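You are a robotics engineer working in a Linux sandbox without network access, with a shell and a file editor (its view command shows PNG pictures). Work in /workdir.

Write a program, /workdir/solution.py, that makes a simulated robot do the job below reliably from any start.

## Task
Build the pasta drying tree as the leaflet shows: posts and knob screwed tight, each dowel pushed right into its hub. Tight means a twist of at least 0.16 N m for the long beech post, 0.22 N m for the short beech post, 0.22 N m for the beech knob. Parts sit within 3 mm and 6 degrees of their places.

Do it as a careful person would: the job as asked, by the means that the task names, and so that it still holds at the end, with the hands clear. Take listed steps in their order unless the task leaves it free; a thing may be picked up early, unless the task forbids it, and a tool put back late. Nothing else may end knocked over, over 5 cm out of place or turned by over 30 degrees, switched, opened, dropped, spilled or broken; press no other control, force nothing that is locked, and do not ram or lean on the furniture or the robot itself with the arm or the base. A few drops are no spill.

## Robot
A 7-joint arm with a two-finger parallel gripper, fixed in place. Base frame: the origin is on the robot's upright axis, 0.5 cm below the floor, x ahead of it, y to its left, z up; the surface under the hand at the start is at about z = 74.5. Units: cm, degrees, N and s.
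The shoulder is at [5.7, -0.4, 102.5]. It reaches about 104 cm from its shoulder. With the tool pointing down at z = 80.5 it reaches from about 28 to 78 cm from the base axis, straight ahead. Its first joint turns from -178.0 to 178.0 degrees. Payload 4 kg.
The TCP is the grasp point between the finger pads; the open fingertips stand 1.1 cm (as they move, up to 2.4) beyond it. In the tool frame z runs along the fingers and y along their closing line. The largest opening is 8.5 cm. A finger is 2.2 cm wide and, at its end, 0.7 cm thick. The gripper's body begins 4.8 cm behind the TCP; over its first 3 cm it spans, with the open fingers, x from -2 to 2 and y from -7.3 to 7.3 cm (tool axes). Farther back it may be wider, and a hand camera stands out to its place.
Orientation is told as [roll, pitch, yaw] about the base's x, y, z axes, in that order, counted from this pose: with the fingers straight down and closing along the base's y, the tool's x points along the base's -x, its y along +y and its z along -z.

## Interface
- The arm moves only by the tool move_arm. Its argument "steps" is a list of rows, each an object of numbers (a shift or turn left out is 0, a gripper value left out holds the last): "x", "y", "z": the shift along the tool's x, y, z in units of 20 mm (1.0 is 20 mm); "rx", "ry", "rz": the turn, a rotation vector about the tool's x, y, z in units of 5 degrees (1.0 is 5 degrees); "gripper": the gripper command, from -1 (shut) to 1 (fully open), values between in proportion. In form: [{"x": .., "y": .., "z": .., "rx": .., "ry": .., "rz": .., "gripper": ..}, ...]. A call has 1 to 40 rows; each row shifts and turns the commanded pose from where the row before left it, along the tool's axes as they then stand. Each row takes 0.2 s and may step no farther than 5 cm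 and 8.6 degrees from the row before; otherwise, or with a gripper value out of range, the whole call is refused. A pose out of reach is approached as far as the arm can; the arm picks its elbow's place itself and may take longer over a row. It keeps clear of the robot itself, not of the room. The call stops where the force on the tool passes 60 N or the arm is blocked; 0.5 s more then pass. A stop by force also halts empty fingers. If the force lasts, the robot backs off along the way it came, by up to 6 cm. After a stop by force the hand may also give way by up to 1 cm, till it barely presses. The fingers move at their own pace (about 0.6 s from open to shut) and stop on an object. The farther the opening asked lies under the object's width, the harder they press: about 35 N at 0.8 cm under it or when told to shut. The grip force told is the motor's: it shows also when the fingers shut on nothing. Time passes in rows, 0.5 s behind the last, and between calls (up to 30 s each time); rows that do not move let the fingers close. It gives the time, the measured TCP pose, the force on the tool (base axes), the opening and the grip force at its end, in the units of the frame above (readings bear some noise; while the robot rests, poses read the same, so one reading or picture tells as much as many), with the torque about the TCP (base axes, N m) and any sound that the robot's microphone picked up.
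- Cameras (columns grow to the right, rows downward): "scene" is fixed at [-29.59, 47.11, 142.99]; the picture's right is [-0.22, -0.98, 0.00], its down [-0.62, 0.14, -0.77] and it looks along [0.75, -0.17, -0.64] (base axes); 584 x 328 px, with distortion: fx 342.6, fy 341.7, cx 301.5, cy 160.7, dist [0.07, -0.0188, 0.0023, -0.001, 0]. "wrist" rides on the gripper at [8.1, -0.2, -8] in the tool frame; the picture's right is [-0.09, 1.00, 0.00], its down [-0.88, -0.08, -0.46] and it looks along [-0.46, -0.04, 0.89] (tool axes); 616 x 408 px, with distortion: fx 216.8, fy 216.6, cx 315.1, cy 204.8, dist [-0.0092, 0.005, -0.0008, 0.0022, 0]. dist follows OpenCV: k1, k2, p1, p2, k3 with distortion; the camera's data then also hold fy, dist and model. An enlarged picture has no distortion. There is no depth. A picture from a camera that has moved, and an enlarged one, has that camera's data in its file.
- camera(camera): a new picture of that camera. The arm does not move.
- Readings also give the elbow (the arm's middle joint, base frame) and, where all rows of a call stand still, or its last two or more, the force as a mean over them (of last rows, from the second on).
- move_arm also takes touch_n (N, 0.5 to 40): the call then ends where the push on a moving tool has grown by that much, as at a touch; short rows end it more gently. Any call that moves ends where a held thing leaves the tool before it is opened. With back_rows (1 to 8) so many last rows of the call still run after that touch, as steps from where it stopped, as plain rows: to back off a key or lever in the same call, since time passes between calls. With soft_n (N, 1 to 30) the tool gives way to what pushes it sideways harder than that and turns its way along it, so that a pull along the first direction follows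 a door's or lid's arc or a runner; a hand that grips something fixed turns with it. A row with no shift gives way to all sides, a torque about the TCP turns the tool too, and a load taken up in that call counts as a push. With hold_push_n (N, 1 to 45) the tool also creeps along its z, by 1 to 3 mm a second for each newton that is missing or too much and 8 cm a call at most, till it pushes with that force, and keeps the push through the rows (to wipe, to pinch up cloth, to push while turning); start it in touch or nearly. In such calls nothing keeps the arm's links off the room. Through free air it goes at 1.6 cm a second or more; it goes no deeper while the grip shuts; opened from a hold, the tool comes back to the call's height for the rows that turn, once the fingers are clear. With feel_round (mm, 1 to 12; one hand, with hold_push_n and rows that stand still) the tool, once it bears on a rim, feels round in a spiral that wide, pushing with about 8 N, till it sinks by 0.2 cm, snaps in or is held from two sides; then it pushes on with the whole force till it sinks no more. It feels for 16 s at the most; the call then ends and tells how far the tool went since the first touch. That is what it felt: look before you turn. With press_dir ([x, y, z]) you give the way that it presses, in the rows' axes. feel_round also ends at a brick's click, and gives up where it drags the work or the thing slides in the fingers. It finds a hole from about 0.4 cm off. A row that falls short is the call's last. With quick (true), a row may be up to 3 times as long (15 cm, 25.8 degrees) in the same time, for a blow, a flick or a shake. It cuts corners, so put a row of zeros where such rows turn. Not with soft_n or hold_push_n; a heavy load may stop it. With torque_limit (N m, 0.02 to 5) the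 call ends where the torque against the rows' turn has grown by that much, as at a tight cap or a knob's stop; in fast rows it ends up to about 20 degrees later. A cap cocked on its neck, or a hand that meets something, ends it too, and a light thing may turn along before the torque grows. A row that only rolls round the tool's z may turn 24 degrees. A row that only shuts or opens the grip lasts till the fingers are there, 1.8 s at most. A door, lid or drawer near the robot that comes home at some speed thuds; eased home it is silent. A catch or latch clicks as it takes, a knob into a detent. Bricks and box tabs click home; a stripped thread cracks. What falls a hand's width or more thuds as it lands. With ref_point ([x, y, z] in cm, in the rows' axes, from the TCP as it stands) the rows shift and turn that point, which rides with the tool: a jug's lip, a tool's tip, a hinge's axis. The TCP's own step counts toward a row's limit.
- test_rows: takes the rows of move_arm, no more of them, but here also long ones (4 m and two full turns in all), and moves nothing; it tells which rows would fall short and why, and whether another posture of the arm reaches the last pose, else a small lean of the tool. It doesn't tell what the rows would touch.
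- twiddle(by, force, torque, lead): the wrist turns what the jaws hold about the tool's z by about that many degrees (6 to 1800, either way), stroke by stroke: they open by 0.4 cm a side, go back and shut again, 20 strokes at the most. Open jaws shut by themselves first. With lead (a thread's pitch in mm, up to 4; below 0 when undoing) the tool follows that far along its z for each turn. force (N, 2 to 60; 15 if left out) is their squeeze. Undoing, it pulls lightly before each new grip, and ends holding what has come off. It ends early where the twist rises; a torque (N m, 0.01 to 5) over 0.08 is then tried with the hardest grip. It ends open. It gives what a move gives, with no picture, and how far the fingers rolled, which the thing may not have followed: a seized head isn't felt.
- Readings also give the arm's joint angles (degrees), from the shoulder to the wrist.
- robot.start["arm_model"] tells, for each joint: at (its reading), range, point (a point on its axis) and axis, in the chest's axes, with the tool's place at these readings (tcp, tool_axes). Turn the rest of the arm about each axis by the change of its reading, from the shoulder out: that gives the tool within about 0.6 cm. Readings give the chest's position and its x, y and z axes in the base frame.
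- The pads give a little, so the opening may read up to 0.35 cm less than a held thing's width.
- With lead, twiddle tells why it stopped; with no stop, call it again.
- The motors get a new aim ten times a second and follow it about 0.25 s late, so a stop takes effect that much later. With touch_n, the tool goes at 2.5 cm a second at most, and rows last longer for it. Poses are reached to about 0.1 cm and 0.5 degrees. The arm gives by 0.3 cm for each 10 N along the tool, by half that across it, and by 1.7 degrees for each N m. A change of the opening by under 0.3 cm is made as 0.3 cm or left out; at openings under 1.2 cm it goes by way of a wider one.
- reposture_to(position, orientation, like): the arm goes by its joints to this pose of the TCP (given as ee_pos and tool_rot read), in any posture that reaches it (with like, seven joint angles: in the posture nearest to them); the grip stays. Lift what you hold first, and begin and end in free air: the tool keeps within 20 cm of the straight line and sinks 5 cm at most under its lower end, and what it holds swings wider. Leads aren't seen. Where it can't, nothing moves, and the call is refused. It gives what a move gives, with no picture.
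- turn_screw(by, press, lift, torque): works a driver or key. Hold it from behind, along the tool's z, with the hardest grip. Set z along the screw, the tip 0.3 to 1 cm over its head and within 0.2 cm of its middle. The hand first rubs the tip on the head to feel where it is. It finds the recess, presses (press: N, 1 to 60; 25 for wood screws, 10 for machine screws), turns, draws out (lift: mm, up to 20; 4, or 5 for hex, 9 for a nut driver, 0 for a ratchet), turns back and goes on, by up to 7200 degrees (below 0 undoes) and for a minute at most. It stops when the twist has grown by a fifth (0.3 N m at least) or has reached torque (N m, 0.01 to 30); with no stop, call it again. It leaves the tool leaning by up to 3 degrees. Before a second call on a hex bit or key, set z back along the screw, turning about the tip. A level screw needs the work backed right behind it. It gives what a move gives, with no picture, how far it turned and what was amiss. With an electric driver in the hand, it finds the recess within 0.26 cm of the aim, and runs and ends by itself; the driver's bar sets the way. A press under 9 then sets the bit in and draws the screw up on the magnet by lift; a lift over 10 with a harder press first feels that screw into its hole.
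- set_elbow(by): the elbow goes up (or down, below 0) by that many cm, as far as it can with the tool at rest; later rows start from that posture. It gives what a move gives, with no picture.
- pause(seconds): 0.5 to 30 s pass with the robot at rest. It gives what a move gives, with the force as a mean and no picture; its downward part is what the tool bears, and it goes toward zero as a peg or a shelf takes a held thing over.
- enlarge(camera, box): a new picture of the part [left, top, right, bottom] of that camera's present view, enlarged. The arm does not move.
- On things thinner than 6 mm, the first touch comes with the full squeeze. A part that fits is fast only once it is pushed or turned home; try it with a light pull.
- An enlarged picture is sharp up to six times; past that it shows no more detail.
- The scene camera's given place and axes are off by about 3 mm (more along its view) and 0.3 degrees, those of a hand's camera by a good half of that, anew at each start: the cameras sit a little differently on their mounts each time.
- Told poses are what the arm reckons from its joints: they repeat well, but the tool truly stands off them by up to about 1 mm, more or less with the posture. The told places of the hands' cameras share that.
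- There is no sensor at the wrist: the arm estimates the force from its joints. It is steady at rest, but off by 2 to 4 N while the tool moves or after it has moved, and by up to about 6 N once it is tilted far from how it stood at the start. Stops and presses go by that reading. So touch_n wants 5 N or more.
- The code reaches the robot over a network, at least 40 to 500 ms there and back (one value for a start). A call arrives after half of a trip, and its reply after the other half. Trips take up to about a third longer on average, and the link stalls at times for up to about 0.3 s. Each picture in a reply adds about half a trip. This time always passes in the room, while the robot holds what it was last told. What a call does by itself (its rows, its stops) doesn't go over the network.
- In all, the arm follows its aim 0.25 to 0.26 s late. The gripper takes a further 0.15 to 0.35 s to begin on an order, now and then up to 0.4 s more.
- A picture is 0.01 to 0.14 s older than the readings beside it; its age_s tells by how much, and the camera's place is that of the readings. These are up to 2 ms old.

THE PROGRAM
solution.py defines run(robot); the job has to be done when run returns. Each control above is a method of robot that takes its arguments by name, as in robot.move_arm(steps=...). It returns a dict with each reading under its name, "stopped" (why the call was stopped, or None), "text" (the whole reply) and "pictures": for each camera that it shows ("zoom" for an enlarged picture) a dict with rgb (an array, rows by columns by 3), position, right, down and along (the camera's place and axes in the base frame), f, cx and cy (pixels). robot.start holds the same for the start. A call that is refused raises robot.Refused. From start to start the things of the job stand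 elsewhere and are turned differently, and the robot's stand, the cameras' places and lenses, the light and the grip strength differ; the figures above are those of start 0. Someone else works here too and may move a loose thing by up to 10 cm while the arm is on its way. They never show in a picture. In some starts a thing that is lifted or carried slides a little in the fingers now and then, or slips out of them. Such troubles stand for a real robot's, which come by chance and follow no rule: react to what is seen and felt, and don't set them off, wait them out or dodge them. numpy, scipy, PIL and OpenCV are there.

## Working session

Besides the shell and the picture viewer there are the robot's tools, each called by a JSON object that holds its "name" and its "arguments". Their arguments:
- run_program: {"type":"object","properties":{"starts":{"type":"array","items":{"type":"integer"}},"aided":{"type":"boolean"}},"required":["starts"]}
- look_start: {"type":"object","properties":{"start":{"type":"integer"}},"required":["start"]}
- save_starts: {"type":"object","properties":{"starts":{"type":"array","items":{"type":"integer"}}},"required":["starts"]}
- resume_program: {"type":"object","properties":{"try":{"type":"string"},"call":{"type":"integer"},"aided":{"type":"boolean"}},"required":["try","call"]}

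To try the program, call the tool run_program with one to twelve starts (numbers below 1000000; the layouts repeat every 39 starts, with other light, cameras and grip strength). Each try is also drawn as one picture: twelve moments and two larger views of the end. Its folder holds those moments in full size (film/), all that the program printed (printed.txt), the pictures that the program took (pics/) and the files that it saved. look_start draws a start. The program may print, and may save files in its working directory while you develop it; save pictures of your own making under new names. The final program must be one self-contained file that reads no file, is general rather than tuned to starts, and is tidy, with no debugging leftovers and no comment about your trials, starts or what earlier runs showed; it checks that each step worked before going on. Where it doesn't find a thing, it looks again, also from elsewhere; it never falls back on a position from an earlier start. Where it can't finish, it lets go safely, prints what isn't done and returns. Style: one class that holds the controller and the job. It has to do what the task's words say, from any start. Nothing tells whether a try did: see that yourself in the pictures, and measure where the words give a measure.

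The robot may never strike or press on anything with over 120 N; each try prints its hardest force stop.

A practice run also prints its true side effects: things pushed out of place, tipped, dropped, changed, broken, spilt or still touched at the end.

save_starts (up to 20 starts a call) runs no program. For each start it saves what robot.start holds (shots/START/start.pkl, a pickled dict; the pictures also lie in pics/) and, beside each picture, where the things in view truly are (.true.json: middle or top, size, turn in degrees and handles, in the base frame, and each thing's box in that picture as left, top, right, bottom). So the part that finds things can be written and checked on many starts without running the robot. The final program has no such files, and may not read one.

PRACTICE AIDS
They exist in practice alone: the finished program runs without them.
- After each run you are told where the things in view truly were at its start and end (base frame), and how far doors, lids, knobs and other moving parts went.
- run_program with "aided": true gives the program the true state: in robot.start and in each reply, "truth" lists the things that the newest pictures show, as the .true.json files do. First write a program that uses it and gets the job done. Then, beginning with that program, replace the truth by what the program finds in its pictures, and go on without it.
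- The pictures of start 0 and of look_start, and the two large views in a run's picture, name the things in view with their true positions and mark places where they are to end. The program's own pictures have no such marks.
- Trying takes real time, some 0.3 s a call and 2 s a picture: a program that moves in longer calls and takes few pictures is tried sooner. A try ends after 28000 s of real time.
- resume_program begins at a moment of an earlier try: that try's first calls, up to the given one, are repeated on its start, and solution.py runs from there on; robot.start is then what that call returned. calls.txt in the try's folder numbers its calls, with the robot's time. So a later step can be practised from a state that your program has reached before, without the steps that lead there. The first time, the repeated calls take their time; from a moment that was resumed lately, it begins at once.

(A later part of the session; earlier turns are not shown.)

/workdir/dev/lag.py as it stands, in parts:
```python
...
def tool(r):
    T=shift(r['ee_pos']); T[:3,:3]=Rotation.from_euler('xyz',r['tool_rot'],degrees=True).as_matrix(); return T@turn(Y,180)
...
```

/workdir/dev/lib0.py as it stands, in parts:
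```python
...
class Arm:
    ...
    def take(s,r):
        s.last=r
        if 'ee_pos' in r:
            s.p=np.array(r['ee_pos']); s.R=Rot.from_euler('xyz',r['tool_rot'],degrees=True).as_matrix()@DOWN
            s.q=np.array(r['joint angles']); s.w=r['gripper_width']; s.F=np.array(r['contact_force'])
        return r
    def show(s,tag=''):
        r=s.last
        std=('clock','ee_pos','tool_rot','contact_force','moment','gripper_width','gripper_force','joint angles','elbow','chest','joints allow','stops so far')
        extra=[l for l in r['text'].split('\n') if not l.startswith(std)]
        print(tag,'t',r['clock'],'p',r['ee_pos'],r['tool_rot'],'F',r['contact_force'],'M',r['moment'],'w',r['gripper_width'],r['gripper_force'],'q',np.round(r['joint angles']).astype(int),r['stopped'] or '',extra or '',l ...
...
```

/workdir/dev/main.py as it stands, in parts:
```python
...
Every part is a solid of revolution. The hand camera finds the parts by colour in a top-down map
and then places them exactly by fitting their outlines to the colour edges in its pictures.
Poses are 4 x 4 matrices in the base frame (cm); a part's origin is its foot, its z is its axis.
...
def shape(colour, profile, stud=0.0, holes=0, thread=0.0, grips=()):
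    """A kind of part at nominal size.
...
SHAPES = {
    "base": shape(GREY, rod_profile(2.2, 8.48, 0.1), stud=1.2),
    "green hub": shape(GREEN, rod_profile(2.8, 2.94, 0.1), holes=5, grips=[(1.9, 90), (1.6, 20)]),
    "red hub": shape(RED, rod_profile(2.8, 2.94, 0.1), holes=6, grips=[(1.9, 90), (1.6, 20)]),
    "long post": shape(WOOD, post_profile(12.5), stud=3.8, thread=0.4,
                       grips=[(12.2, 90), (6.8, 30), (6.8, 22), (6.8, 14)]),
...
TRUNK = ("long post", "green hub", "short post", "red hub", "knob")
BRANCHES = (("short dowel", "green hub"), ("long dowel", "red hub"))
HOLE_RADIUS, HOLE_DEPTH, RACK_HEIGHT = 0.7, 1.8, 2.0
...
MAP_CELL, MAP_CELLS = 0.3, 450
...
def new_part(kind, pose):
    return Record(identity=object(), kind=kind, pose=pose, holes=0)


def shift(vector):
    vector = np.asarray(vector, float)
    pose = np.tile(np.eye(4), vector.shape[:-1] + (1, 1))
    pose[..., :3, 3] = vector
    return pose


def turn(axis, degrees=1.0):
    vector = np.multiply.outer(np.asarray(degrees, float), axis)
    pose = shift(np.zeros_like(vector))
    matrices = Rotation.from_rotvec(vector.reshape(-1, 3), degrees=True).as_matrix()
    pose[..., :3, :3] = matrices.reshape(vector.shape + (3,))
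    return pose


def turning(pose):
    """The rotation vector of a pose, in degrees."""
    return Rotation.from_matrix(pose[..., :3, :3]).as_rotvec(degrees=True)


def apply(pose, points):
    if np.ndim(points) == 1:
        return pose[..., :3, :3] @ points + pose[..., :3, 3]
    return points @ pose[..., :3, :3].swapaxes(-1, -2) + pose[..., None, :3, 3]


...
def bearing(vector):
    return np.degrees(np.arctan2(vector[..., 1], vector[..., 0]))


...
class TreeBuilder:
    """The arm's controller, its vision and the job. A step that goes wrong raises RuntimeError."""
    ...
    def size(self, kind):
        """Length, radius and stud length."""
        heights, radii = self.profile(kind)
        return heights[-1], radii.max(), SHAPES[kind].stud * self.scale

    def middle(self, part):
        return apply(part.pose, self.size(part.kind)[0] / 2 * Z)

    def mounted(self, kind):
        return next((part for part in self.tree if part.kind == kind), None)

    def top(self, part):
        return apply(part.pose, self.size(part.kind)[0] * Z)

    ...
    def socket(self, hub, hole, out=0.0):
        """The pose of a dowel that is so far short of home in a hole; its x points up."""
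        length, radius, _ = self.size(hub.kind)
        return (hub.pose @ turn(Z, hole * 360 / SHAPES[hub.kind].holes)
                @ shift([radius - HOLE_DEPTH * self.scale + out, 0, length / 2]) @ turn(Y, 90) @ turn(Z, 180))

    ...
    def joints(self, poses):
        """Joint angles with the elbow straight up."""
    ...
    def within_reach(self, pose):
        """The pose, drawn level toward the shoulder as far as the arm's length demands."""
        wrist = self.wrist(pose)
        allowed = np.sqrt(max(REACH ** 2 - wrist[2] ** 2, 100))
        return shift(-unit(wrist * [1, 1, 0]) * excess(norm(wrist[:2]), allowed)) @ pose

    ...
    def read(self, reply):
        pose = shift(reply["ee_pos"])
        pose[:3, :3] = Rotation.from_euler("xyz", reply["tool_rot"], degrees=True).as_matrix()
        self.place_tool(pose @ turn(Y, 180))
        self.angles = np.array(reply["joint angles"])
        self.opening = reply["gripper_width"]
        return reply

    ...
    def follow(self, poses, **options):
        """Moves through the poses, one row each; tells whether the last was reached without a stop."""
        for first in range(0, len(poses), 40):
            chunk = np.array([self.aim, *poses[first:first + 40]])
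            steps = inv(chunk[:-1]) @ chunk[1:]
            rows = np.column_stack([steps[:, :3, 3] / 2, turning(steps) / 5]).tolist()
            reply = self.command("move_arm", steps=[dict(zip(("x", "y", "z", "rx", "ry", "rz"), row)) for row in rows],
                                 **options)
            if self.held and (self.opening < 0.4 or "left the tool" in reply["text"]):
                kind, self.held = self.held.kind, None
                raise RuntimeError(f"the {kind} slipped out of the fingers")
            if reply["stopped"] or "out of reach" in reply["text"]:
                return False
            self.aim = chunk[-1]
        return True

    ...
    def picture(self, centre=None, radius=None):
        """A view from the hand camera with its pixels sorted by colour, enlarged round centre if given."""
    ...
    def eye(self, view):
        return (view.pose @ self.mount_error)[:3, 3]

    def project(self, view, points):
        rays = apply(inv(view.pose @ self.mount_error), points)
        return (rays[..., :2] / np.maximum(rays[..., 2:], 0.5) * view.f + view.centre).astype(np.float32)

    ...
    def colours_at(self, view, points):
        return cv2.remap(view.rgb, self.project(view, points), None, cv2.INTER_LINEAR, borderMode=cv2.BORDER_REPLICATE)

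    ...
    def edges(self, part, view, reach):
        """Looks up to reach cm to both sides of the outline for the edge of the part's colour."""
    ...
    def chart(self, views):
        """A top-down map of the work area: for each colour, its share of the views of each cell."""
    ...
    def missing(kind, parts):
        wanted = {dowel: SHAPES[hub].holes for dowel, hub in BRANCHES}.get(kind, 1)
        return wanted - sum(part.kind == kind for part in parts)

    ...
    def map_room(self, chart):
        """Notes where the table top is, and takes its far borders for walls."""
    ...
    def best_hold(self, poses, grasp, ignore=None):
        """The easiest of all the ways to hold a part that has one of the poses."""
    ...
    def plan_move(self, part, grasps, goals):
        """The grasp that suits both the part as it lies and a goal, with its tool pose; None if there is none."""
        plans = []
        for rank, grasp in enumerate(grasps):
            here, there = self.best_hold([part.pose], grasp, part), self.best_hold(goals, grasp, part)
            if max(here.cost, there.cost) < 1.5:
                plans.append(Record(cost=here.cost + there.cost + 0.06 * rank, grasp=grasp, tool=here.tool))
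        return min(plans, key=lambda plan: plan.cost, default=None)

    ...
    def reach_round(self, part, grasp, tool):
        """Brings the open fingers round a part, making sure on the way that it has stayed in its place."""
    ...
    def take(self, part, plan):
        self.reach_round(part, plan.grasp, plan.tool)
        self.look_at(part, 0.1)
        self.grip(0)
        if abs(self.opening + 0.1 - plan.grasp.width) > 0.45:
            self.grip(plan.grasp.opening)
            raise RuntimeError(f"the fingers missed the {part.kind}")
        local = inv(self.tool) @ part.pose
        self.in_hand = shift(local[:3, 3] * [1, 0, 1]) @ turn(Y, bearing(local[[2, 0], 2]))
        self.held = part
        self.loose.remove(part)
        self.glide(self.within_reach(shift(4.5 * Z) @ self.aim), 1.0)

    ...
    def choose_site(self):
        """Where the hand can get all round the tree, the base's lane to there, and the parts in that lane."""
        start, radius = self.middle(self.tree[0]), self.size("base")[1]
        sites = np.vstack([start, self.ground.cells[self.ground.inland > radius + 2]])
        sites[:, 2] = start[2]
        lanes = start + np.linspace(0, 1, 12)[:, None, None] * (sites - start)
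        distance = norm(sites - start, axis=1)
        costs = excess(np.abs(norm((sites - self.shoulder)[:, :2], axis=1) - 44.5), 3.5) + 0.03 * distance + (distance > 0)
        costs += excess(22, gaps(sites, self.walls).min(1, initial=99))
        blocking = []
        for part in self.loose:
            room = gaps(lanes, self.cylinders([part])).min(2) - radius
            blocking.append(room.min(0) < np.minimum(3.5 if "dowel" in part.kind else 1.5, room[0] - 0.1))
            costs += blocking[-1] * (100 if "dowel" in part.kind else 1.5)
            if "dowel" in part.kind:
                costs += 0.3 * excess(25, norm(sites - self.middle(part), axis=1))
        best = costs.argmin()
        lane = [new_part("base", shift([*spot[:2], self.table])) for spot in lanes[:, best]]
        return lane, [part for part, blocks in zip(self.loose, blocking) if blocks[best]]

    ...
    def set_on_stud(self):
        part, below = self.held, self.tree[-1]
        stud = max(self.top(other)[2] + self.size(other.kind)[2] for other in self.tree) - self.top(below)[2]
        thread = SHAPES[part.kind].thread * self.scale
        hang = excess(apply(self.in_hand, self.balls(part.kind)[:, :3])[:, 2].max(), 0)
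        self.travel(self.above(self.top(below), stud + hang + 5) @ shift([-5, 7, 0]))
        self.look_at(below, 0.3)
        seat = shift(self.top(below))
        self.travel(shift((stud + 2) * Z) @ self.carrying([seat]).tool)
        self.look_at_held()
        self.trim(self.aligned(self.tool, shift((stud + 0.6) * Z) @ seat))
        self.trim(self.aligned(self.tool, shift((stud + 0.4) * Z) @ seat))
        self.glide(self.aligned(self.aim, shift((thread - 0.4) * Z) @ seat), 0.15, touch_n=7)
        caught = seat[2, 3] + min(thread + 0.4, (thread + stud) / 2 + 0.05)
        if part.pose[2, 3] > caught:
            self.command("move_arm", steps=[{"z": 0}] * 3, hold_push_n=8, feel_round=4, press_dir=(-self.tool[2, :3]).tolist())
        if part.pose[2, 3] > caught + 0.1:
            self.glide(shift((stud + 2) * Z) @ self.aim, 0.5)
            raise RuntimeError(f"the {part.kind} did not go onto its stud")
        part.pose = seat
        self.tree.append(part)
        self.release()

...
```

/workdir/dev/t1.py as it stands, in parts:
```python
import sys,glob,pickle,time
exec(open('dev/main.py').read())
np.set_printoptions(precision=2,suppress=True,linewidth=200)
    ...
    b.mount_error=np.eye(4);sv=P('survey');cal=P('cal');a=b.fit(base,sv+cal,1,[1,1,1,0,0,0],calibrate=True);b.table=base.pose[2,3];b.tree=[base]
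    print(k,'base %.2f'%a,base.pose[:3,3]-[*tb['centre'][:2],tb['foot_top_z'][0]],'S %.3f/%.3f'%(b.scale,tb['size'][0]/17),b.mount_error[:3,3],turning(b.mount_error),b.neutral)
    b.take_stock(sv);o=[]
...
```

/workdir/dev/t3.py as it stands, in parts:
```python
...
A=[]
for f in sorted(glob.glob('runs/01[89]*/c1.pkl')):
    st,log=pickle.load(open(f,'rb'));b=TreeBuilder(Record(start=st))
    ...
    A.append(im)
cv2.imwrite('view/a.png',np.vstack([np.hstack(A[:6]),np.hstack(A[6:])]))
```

```bash
cd /workdir && cat > dev/harness.py <<'E'


# ======================= development harness =======================
import pickle, time, base64, zlib, traceback
np.set_printoptions(precision=2, suppress=True, linewidth=220)
class Spy:
    def __init__(s, robot):
        s._r = robot; s.start = robot.start; s.Refused = robot.Refused; s.n = 0; s.truth = []; s.clock = 0; s.last = robot.start
    def __getattr__(s, name):
        def call(**kw):
            s.n += 1
            r = getattr(s._r, name)(**kw)
            if r.get('truth'): s.truth = r['truth']
            s.clock = r.get('clock', s.clock)
            if 'ee_pos' in r: s.last = r
            if name not in ('move_arm', 'enlarge', 'camera') or r.get('stopped') or 'out of reach' in r['text'] or 'heard' in r['text'] or 'hold_push_n' in kw:
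                extra = [l[:150] for l in r['text'].split('\n') if any(w in l for w in ('heard', 'rolled', 'reach', 'stopped', 'felt', 'strokes'))]
                print(f'   #{s.n} t{s.clock:.0f} {name}', np.array(r['ee_pos']), 'F', np.round(r['contact_force']), 'q', np.round(r['joint angles']).astype(int), extra)
            return r
        return call
class Dev(TreeBuilder):
    quiet = False; shots = 0
    def say(s, *a): print(f'   #{s.robot.n} t{s.robot.clock:.0f}', *a)
    def terr(s, p):
        L, _, stud = s.size(p.kind); c = apply(p.pose, (L + stud) / 2 * Z)
        ts = [t for t in s.robot.truth if t['name'].replace('beech ', '').replace('marble ', '') == p.kind]
        if not ts: return ''
        t = min(ts, key=lambda t: norm(c - t['centre'])); o = 'ERR %s tilt %s/%.1f' % (c - t['centre'], t['tilt'], np.degrees(np.arccos(np.clip(p.pose[2, 2], -1, 1))))
        if p.holes: n = 360 / p.holes; o += ' yaw %.1f' % ((bearing(p.pose[:3, 0]) - t['yaw'] + n / 2) % n - n / 2)
        if p.kind == 'base': o += ' S %.3f/%.3f' % (s.scale, t['size'][0] / 17)
        return o
    def draw(s, v, parts):
        im = v.rgb[..., ::-1].clip(0, 255).astype(np.uint8).copy()
        for p in parts:
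            e = s.edges(p, v, .15)
            for (x, y), f, n in zip(s.project(v, e.points), e.found, e.seen):
                if 0 <= x < im.shape[1] - 1 and 0 <= y < im.shape[0] - 1:
                    cv2.circle(im, (int(x + .5), int(y + .5)), int(e.pixel < .04), (255, 255, 0) if f else (0, 0, 255) if n else (255, 0, 255), -1)
        return im
    def fit(s, part, views, reach, slack, basis=None, calibrate=False):
        before = part.pose
        if not s.quiet and KEEP:
            s.fits.append(dict(n=s.robot.n, kind=part.kind, pose=before, holes=part.holes, views=[v.id for v in views], args=(reach, slack, basis, calibrate), state=s.state(), truth=s.robot.truth))
        m = super().fit(part, views, reach, slack, basis, calibrate)
        if not s.quiet:
            B = np.eye(3) if basis is None else basis[:3, :3]
            s.say('fit', part.kind, '%.2f' % m, 'd', (part.pose - before)[:3, 3] @ B, (turning(part.pose @ inv(before)) @ B).round(1), s.terr(part))
            cv2.imwrite('o%03d_%s.jpg' % (s.robot.n, part.kind.replace(' ', '')), np.hstack([s.draw(v, [part])[:400] for v in views[-2:]]))
        return m
    def view(s, picture):
        v = super().view(picture); v.id = s.robot.n
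        if KEEP: s.pics[v.id] = ({**picture, 'rgb': cv2.imencode('.jpg', picture['rgb'][..., ::-1], [1, 97, cv2.IMWRITE_JPEG_SAMPLING_FACTOR, cv2.IMWRITE_JPEG_SAMPLING_FACTOR_444])[1]}, s.opening)
        return v
    def find_parts(s, chart, views):
        s.quiet = True; f = super().find_parts(chart, views); s.quiet = False
        if KEEP: s.fits.append(dict(n=s.robot.n, kind='survey', views=[v.id for v in views], state=s.state(), truth=s.robot.truth))
        s.say('survey', len(f), 'missing', {k: s.missing(k, f + s.tree + [s.held] * bool(s.held)) for k in SHAPES if s.missing(k, f + s.tree + [s.held] * bool(s.held))})
        cv2.imwrite('o%03d_survey.jpg' % s.robot.n, np.hstack([s.draw(v, f + s.tree)[:400] for v in views]))
        return f
    def route(s, goal):
        t = time.time(); r = super().route(goal)
        if time.time() - t > 3: s.say('slow route %.0fs' % (time.time() - t))
        return r
    def travel(s, goal):
        super().travel(goal); d = inv(s.within_reach(goal)) @ s.tool
        if VERBOSE or norm(d[:3, 3]) > .4: s.say('at', s.tool[:3, 3].round(1), 'off', d[:3, 3], turning(d).round(1), 'q', s.angles.round().astype(int), s.joints(s.tool).round().astype(int))
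    def trim(s, goal):
        super().trim(goal); d = inv(goal) @ s.tool
        if VERBOSE or norm(d[:3, 3]) > .1: s.say('trim off', d[:3, 3], turning(d).round(1))
    def plan_move(s, part, grasps, goals):
        p = super().plan_move(part, grasps, goals)
        s.say('plan', part.kind, s.middle(part).round(1), p and ('cost %.2f' % p.cost, [g is p.grasp for g in grasps].index(True), s.joints(p.tool).round().astype(int).tolist()))
        return p
    def take(s, part, plan):
        super().take(part, plan); s.say('took', part.kind, s.opening, '%.2f' % plan.grasp.width, s.robot.last['gripper_force'])
    def shortfall(s, hub, hole):
        v = super().shortfall(hub, hole)
        s.say('SHORT %.2f' % v, 'pos', apply(inv(s.socket(hub, hole)), s.held.pose[:3, 3]), 'F', (s.robot.last['contact_force'] @ s.socket(hub, hole)[:3, :3]).round(1), s.tgap(hub, s.held)); return v
    def tgap(s, hub, d):
        h = [t for t in s.robot.truth if t['name'] == hub.kind]; ds = [t for t in s.robot.truth if t['name'] == d.kind]
        if not (h and ds): return ''
        t = min(ds, key=lambda t: norm(s.middle(d) - t['centre']))
        return 'true %.2f' % (norm(np.subtract(t['centre'], h[0]['centre'])) - s.size(d.kind)[0] / 2 - (2.94 - HOLE_DEPTH) * s.scale)
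    def check_branch(s, hub, hole):
        v = super().check_branch(hub, hole); s.say('GAP %.2f' % v, s.tgap(hub, s.branches[hub.kind, hole])); return v
    def release(s):
        if s.held and s.held in s.tree and 'dowel' not in s.held.kind: s.say('SET', s.held.kind, (s.tool @ s.in_hand - s.held.pose)[:3, 3], 'F', s.robot.last['contact_force'])
        super().release()
    def state(s):
        return zlib.compress(pickle.dumps({k: v for k, v in vars(s).items() if k not in ('robot', 'lens', 'fits', 'pics', 'ground', 'done')}))
    def persist(s, step, *a):
        name = '_'.join([step.__name__, *map(str, a)]).replace(' ', '')
        if name in s.done: return True
        if s.done and s.done[-1] == STOP: raise KeyboardInterrupt
        print('==', name, 'call', s.robot.n, 't %.0f real %.0f' % (s.robot.clock, time.time() - T0))
        ok = super().persist(step, *a)
        if ok:
            s.done.append(name)
            open('state_%s_%d.b64' % (name, s.robot.n), 'wb').write(base64.b64encode(zlib.compress(pickle.dumps((s.state(), s.ground, s.done, {**s.lens, 'rgb': s.lens['rgb'] * 0}, s.robot.n)))))
        return ok
def run(robot):
    global T0
    T0 = time.time(); spy = Spy(robot)
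    if STATE:
        b = Dev.__new__(Dev); st, b.ground, b.done, b.lens, spy.n = pickle.loads(zlib.decompress(base64.b64decode(STATE)))
        vars(b).update(pickle.loads(zlib.decompress(st))); b.robot = spy
    else:
        b = Dev(spy); b.done = []
    b.fits = []; b.pics = {}
    try: (globals().get('custom') or Dev.build)(b)
    except KeyboardInterrupt: pass
    except Exception: print('CRASH', traceback.format_exc()[-1200:])
    if KEEP: pickle.dump((b.fits, b.pics, b.lens), open('log.pkl', 'wb'))
    print('END calls', spy.n, 't %.0f real %.0f' % (spy.clock, time.time() - T0), 'mount', b.mount_error[:3, 3], turning(b.mount_error), b.neutral)
    print('\n' * 2600)
E
cat > dev/mk.py <<'E'
import sys
# mk.py [state=file] [stop=name] [v=1] [extra=file]
o=dict(a.split('=') for a in sys.argv[1:])
s=open('/workdir/dev/main.py').read()+open('/workdir/dev/harness.py').read()
s+='STATE=%r\nSTOP=%r\nVERBOSE=%s\nKEEP=1\n'%(open(o['state']).read() if 'state' in o else None,o.get('stop'),o.get('v',0))
if 'extra' in o: s+=open(o['extra']).read()
compile(s,'s','exec');open('/workdir/solution.py','w').write(s)
E
cat > dev/t4.py <<'E'
# offline planning check on all layouts with true poses
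import sys,json,glob,pickle,time
exec(open('dev/main.py').read())
np.set_printoptions(precision=2,suppress=True,linewidth=200)
ims=[]
for f in sorted(glob.glob('runs/01[89]*/c1.pkl')):
    k=f.split('/')[1].split('start')[1]
    st,log=pickle.load(open(f,'rb'));b=TreeBuilder(Record(start=st));t0=time.time()
    P=lambda tag:[b.view(r['pictures']['zoom']) for t,r,_ in log if t==tag]
    tr=st['truth']+[t for _,r,_ in log for t in r['truth']];tb=[t for t in tr if 'base' in t['name']][0]
    b.scale=tb['size'][0]/17;base=new_part('base',shift([*tb['centre'][:2],tb['centre'][2]-1.7*b.scale]));b.table=base.pose[2,3];b.tree=[base];b.ahead=bearing(base.pose[:3,3]-b.shoulder)
    v=P('survey')[2];pts=apply(base.pose,np.array([[(x,y,2.2) for x in range(-5,6)] for y in range(-5,6)],float));c=b.colours_at(v,pts).reshape(-1,3);c=c[c.max(1)<=max(245,np.percentile(c.max(1),15))]
    b.neutral=np.median(np.log((c[:,::2]+8)/(c[:,1:2]+8)),0)
    sv=P('survey');ch=b.chart(sv);b.map_room(ch);b.loose=b.find_parts(ch,sv)
    lane,way=b.choose_site()
    PAL=np.array([[0,0,0],[200,90,30],[190,190,190],[60,160,230],[0,0,220],[0,170,0]],float)
    im=np.einsum('kij,kc->ijc',ch.shares,PAL).astype(np.uint8).copy()
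    px=lambda p:tuple(((p[:2]-ch.cells[0,0,:2])/MAP_CELL).astype(int)[::-1].tolist())
    for w in b.walls: cv2.circle(im,px(w),2,(255,0,255),-1)
    cv2.circle(im,px(lane[-1].pose[:3,3]),int(8.5*b.scale/MAP_CELL),(0,255,255),1);cv2.circle(im,px(b.shoulder),5,(255,255,255),2)
    im=im[::-1,::-1].copy();cv2.putText(im,k+' '+','.join(p.kind for p in way),(5,20),0,.6,(255,255,255),2);ims.append(cv2.resize(im,(330,330),interpolation=cv2.INTER_AREA))
    base.pose=lane[-1].pose;o=[]
    for kind in TRUNK:
        p=[p for p in b.loose if p.kind==kind][0];G=[b.grasp(kind,*g) for g in SHAPES[kind].grips];goal=shift(b.top(b.tree[-1]))
        pl=b.plan_move(p,G,[goal]);o.append('%s:%s'%(kind[0],pl and '%d/%.2f'%([g is pl.grasp for g in G].index(True),pl.cost)));b.loose.remove(p);p.pose=goal;b.tree.append(p)
    for kind,hk in BRANCHES:
        hub=b.mounted(hk);G=[b.grasp(kind,*g) for g in SHAPES[kind].grips]
        for hole in sorted(range(SHAPES[hk].holes),key=lambda h:-abs(b.socket(hub,h)[:3,2]@(hub.pose[:3,3]-b.shoulder))):
            for p in sorted([p for p in b.loose if p.kind==kind],key=lambda p:norm(b.middle(p)-b.top(base))):
                pl=b.plan_move(p,G,[b.socket(hub,hole,1)])
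                if pl: break
            o.append(pl and '%d/%.2f'%([g is pl.grasp for g in G].index(True),pl.cost));b.loose.remove(p);p.pose=b.socket(hub,hole);b.tree.append(p)
    print(k,*o,'%.0fs'%(time.time()-t0))
cv2.imwrite('view/a.png',np.vstack([np.hstack(ims[i:i+4]) for i in (0,4,8)]))
E
python - <<'E'
s=open('/workdir/dev/main.py').read()
s=s.replace('''        plans = []
        for rank, grasp in enumerate(grasps):
            here, there = self.best_hold([part.pose], grasp, part), self.best_hold(goals, grasp, part)
            if max(here.cost, there.cost) < 1.5:
                plans.append(Record(cost=here.cost + there.cost + 0.06 * rank, grasp=grasp, tool=here.tool))
''','''        poses, plans = [part.pose], []
        if not SHAPES[part.kind].thread:
            poses.append(part.pose @ shift(self.size(part.kind)[0] * Z) @ turn(X, 180))
        for rank, grasp in enumerate(grasps):
            here, there = self.best_hold(poses, grasp, part), self.best_hold(goals, grasp, part)
            if max(here.cost, there.cost) < 1.5:
                cost = here.cost + there.cost + 0.06 * rank
                plans.append(Record(cost=cost, grasp=grasp, tool=here.tool, pose=here.pose))
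''').replace('''        self.reach_round(part, plan.grasp, plan.tool)
''','''        part.pose = plan.pose
        self.reach_round(part, plan.grasp, plan.tool)
''')
open('/workdir/dev/main.py','w').write(s)
E
python dev/t4.py
```

```text
0 l:1/0.40 g:0/0.05 s:1/0.29 r:0/0.05 k:0/0.03 0/0.46 0/0.23 0/0.23 0/0.24 0/0.08 0/0.25 0/0.44 0/0.23 0/0.35 0/0.25 0/0.17 10s
1 l:1/0.36 g:0/0.01 s:1/0.31 r:0/0.02 k:None 0/0.45 0/0.62 0/0.57 0/0.49 0/0.30 0/0.22 0/0.47 0/0.24 0/0.36 1/0.16 None 9s
12 l:1/0.34 g:0/0.09 s:None r:0/1.08 k:1/0.29 0/0.55 0/0.30 0/0.30 0/0.22 0/0.15 1/0.30 1/0.65 1/0.32 1/0.54 1/0.39 1/0.21 9s
18 l:1/0.28 g:0/0.02 s:1/0.38 r:0/0.03 k:1/0.35 0/0.31 0/0.22 0/0.18 0/0.21 0/0.09 0/0.29 0/0.47 0/0.23 0/0.29 0/0.35 1/0.35 10s
2 l:2/0.64 g:0/0.13 s:1/0.32 r:0/0.13 k:0/0.08 0/0.52 0/0.31 0/0.41 0/0.41 0/0.13 1/0.39 1/0.67 1/0.49 1/0.64 1/0.45 1/0.29 8s
24 l:3/0.70 g:0/0.87 s:1/0.39 r:0/0.09 k:None 0/0.55 0/0.38 0/0.30 0/0.23 0/0.13 0/0.23 0/0.58 0/0.23 0/0.50 0/0.25 0/0.12 9s
3 l:1/0.34 g:0/0.20 s:1/0.33 r:0/0.06 k:1/0.32 0/0.23 0/0.39 0/0.37 0/0.25 0/0.14 0/0.27 0/0.52 0/0.28 0/0.28 0/0.28 0/0.10 9s
30 l:0/0.00 g:0/0.14 s:1/0.40 r:0/0.14 k:None 0/0.54 0/0.45 0/0.49 0/0.47 0/0.32 0/0.32 0/0.65 0/0.33 0/0.47 0/0.27 0/0.20 8s
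33 l:1/0.36 g:0/0.15 s:1/0.34 r:0/1.39 k:0/0.07 0/0.30 0/0.43 0/0.36 0/0.31 0/0.09 0/0.31 0/0.56 0/0.34 0/0.41 0/0.35 0/0.24 9s
4 l:None g:None s:None r:0/0.15 k:0/0.07 0/0.55 0/0.33 0/0.34 0/0.33 0/0.10 1/0.36 1/0.59 1/0.36 1/0.49 1/0.45 1/0.19 8s
47 l:1/0.49 g:0/0.08 s:1/0.39 r:0/0.09 k:1/0.29 0/0.57 0/0.22 0/0.43 0/0.21 0/0.13 1/0.33 1/0.56 1/0.35 1/0.47 1/0.36 1/0.23 9s
7 l:1/0.54 g:0/0.38 s:3/0.63 r:0/0.10 k:1/0.33 0/0.28 0/0.47 0/0.43 0/0.38 0/0.10 0/0.29 0/0.56 0/0.31 0/0.40 0/0.42 1/0.32 9s
```

View /workdir/view/a.png

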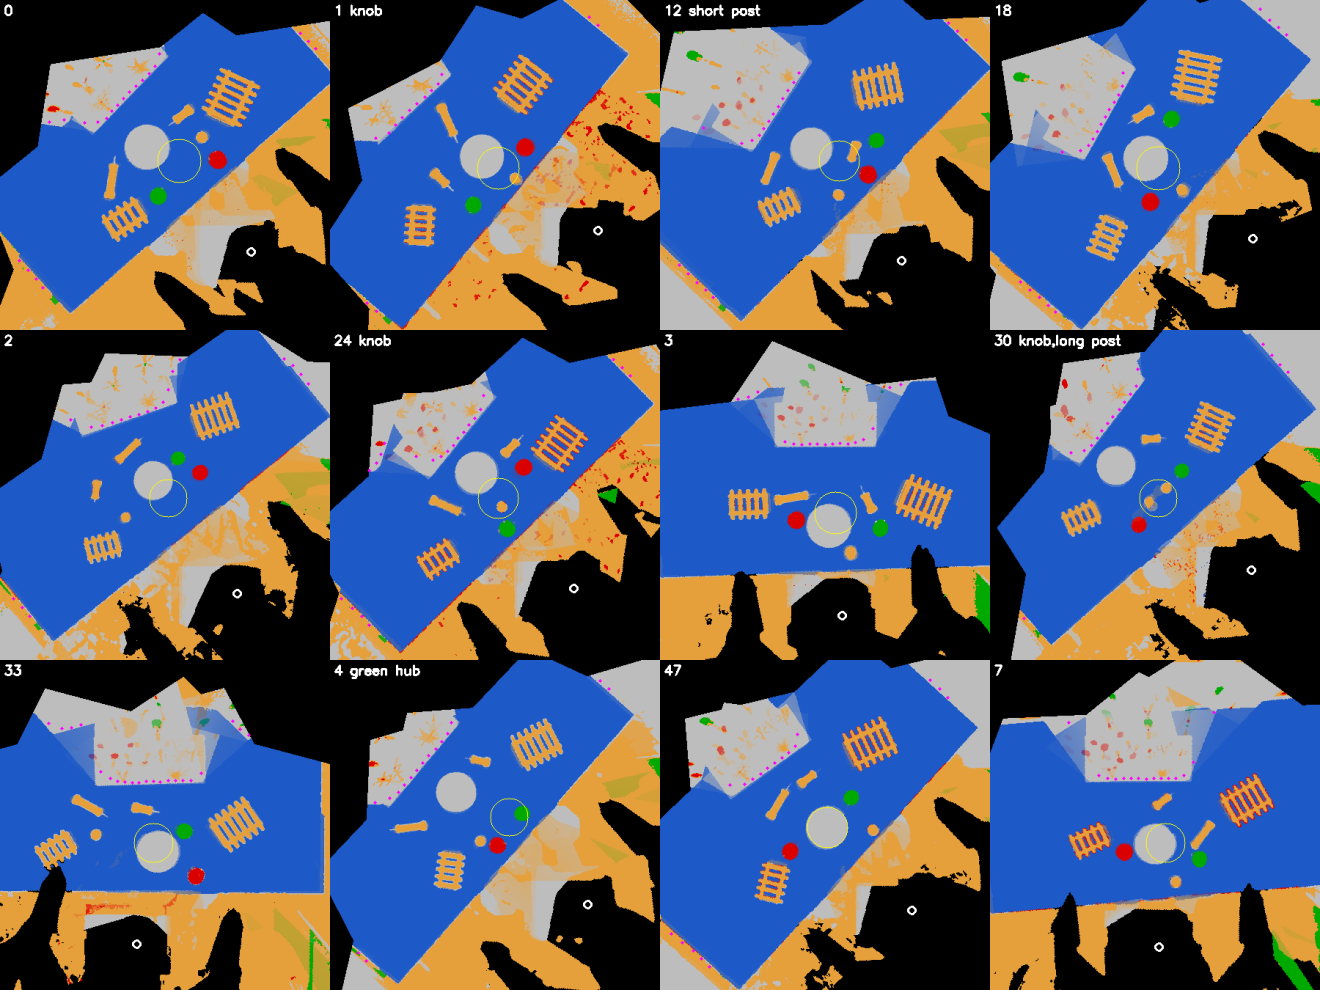

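```bash
cd /workdir && sed -i 's/3.5 if "dowel" in part.kind else 1.5, room\[0\]/3.5 if "dowel" in part.kind else 2.2, room[0]/' dev/main.py && python dev/mk.py v=1 stop=stack_greenhub
```

```text
(no output)
```

{"name": "run_program", "arguments": {"starts": [0,24,4,3], "aided": true}}

```text
start 0: the program ran to its end; ended at 387 s after 118 calls; force stops 0; side effects: none; picture: runs/021_start0/film.png
truly, at the start (base frame, cm): marble base middle [48.8, 42.5, 76.3], turned -65.0 degrees; green hub middle [28.6, 37.8, 76.0], turned 122.0 degrees; short dowel middle [15.6, 57.4, 76.6], turned -58.0 degrees; short dowel middle [17.4, 54.5, 76.6], turned -58.0 degrees; short dowel middle [19.2, 51.6, 76.6], turned -58.0 degrees; short dowel middle [21.1, 48.7, 76.6], turned -58.0 degrees; short dowel middle [22.9, 45.7, 76.6], turned -58.0 degrees; red hub middle [43.4, 13.5, 76.0], turned 21.0 degrees; long dowel middle [61.2, 11.7, 76.6], turned -25.0 degrees; long dowel middle [64.3, 10.3, 76.6], turned -25.0 degrees; long dowel middle [67.4, 8.8, 76.6], turned -25.0 degrees; long dowel middle [70.5, 7.3, 76.6], turned -25.0 degrees; long dowel middle [73.6, 5.9, 76.6], turned -25.0 degrees; long dowel middle [76.7, 4.4, 76.6], turned -25.0 degrees; long beech post middle [36.8, 56.8, 76.4], turned -8.0 degrees; short beech post middle [60.9, 29.2, 76.4], turned 128.0 degrees
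truly, at the end (base frame, cm): marble base middle [43.6, 30.0, 76.3], turned -63.0 degrees; green hub middle [43.6, 30.0, 91.8], turned 102.0 degrees; short dowel middle [15.6, 57.4, 76.6], turned -58.0 degrees; short dowel middle [17.4, 54.5, 76.6], turned -58.0 degrees; short dowel middle [19.2, 51.6, 76.6], turned -58.0 degrees; short dowel middle [21.1, 48.7, 76.6], turned -58.0 degrees; short dowel middle [22.9, 45.7, 76.6], turned -58.0 degrees; red hub middle [43.4, 13.5, 76.0], turned 21.0 degrees; long dowel middle [61.2, 11.7, 76.6], turned -25.0 degrees; long dowel middle [64.3, 10.3, 76.6], turned -25.0 degrees; long dowel middle [67.4, 8.8, 76.6], turned -25.0 degrees; long dowel middle [70.5, 7.3, 76.6], turned -25.0 degrees; long dowel middle [73.6, 5.9, 76.6], turned -25.0 degrees; long dowel middle [76.7, 4.4, 76.6], turned -25.0 degrees; long beech post middle [43.6, 30.0, 85.6], turned 71.0 degrees; short beech post middle [60.9, 29.2, 76.4], turned 128.0 degrees

start 24: the program ran to its end; ended at 73 s after 28 calls; force stops 0; side effects: none; picture: runs/021_start24/film.png
truly, at the start (base frame, cm): marble base middle [53.1, 39.6, 76.4], turned -67.0 degrees; green hub middle [30.0, 26.7, 76.1], turned -44.0 degrees; short dowel middle [14.2, 60.5, 76.7], turned -57.0 degrees; short dowel middle [16.0, 57.8, 76.7], turned -57.0 degrees; short dowel middle [17.7, 55.1, 76.7], turned -57.0 degrees; short dowel middle [19.5, 52.4, 76.7], turned -57.0 degrees; short dowel middle [21.2, 49.7, 76.7], turned -57.0 degrees; red hub middle [55.3, 20.1, 76.1], turned -24.0 degrees; long dowel middle [58.5, 10.3, 76.7], turned -37.0 degrees; long dowel middle [61.2, 8.2, 76.7], turned -37.0 degrees; long dowel middle [63.7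, 6.4, 76.7], turned -37.0 degrees; long dowel middle [66.4, 4.3, 76.7], turned -37.0 degrees; long dowel middle [68.8, 2.5, 76.7], turned -37.0 degrees; long dowel middle [71.4, 0.6, 76.7], turned -37.0 degrees; long beech post middle [38.9, 50.4, 76.5], turned -114.0 degrees; short beech post middle [64.6, 24.3, 76.4], turned -45.0 degrees
truly, at the end (base frame, cm): marble base middle [53.1, 39.6, 76.4], turned -67.0 degrees; green hub middle [30.0, 26.7, 76.1], turned -44.0 degrees; short dowel middle [14.2, 60.5, 76.7], turned -57.0 degrees; short dowel middle [16.0, 57.8, 76.7], turned -57.0 degrees; short dowel middle [17.7, 55.1, 76.7], turned -57.0 degrees; short dowel middle [19.5, 52.4, 76.7], turned -57.0 degrees; short dowel middle [21.2, 49.7, 76.7], turned -57.0 degrees; red hub middle [55.3, 20.1, 76.1], turned -24.0 degrees; long dowel middle [58.5, 10.3, 76.7], turned -37.0 degrees; long dowel middle [61.2, 8.2, 76.7], turned -37.0 degrees; long dowel middle [63.7, 6.4, 76.7], turned -37.0 degrees; long dowel middle [66.4, 4.3, 76.7], turned -37.0 degrees; long dowel middle [68.8, 2.5, 76.7], turned -37.0 degrees; long dowel middle [71.4, 0.6, 76.7], turned -37.0 degrees; long beech post middle [38.9, 50.4, 76.5], turned -114.0 degrees; short beech post middle [64.6, 24.3, 76.4], turned -45.0 degrees

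start 4: the program ran to its end; ended at 55 s after 27 calls; force stops 0; side effects: none; picture: runs/021_start4/film.png
truly, at the start (base frame, cm): marble base middle [51.9, 53.5, 75.7], turned -175.0 degrees; green hub middle [43.1, 26.5, 75.4], turned -40.0 degrees; short dowel middle [13.9, 57.0, 76.0], turned -8.0 degrees; short dowel middle [16.9, 56.6, 76.0], turned -8.0 degrees; short dowel middle [19.9, 56.1, 76.0], turned -8.0 degrees; short dowel middle [22.9, 55.7, 76.0], turned -8.0 degrees; short dowel middle [25.9, 55.3, 76.0], turned -8.0 degrees; red hub middle [30.2, 36.5, 75.4], turned 135.0 degrees; long dowel middle [67.7, 27.2, 76.0], turned -63.0 degrees; long dowel middle [69.1, 24.5, 76.0], turned -63.0 degrees; long dowel middle [70.5, 21.8, 76.0], turned -63.0 degrees; long dowel middle [71.9, 19.1, 76.0], turned -63.0 degrees; long dowel middle [73.3, 16.4, 76.0], turned -63.0 degrees; long dowel middle [74.6, 13.9, 76.0], turned -63.0 degrees; long beech post middle [37.3, 73.3, 75.8], turned 98.0 degrees; short beech post middle [65.0, 45.2, 75.7], turned 78.0 degrees
truly, at the end (base frame, cm): marble base middle [51.9, 53.5, 75.7], turned -175.0 degrees; green hub middle [43.1, 26.5, 75.4], turned -40.0 degrees; short dowel middle [13.9, 57.0, 76.0], turned -8.0 degrees; short dowel middle [16.9, 56.6, 76.0], turned -8.0 degrees; short dowel middle [19.9, 56.1, 76.0], turned -8.0 degrees; short dowel middle [22.9, 55.7, 76.0], turned -8.0 degrees; short dowel middle [25.9, 55.3, 76.0], turned -8.0 degrees; red hub middle [30.2, 36.5, 75.4], turned 135.0 degrees; long dowel middle [67.7, 27.2, 76.0], turned -63.0 degrees; long dowel middle [69.1, 24.5, 76.0], turned -63.0 degrees; long dowel middle [70.5, 21.8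, 76.0], turned -63.0 degrees; long dowel middle [71.9, 19.1, 76.0], turned -63.0 degrees; long dowel middle [73.3, 16.4, 76.0], turned -63.0 degrees; long dowel middle [74.6, 13.9, 76.0], turned -63.0 degrees; long beech post middle [37.3, 73.3, 75.8], turned 98.0 degrees; short beech post middle [65.0, 45.2, 75.7], turned 78.0 degrees

start 3: the program ran to its end; ended at 316 s after 97 calls; force stops 0; side effects: none; picture: runs/021_start3/film.png
truly, at the start (base frame, cm): marble base middle [42.5, 5.3, 75.8], turned 177.0 degrees; green hub middle [41.6, -15.7, 75.4], turned -101.0 degrees; short dowel middle [51.2, 44.9, 76.1], turned -88.0 degrees; short dowel middle [51.3, 41.6, 76.1], turned -88.0 degrees; short dowel middle [51.5, 38.3, 76.1], turned -88.0 degrees; short dowel middle [51.6, 35.0, 76.1], turned -88.0 degrees; short dowel middle [51.7, 31.6, 76.1], turned -88.0 degrees; red hub middle [44.9, 18.7, 75.4], turned -86.0 degrees; long dowel middle [55.6, -25.9, 76.1], turned -112.0 degrees; long dowel middle [54.4, -28.9, 76.1], turned -112.0 degrees; long dowel middle [53.1, -32.0, 76.1], turned -112.0 degrees; long dowel middle [51.9, -35.1, 76.1], turned -112.0 degrees; long dowel middle [50.6, -38.1, 76.1], turned -112.0 degrees; long dowel middle [49.4, -41.2, 76.1], turned -112.0 degrees; long beech post middle [54.4, 18.7, 75.8], turned -81.0 degrees; short beech post middle [53.8, -10.1, 75.8], turned 26.0 degrees
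truly, at the end (base frame, cm): marble base middle [45.4, 4.3, 75.8], turned 172.0 degrees; green hub middle [45.5, 4.3, 90.7], turned -72.0 degrees; short dowel middle [51.2, 44.9, 76.1], turned -88.0 degrees; short dowel middle [51.3, 41.6, 76.1], turned -88.0 degrees; short dowel middle [51.5, 38.3, 76.1], turned -88.0 degrees; short dowel middle [51.6, 35.0, 76.1], turned -88.0 degrees; short dowel middle [51.7, 31.6, 76.1], turned -88.0 degrees; red hub middle [44.9, 18.7, 75.4], turned -86.0 degrees; long dowel middle [55.6, -25.9, 76.1], turned -112.0 degrees; long dowel middle [54.4, -28.9, 76.1], turned -112.0 degrees; long dowel middle [53.1, -32.0, 76.1], turned -112.0 degrees; long dowel middle [51.9, -35.1, 76.1], turned -112.0 degrees; long dowel middle [50.6, -38.1, 76.1], turned -112.0 degrees; long dowel middle [49.4, -41.2, 76.1], turned -112.0 degrees; long beech post middle [45.4, 4.3, 84.7], turned -158.0 degrees; short beech post middle [53.8, -10.1, 75.8], turned 26.0 degrees
```

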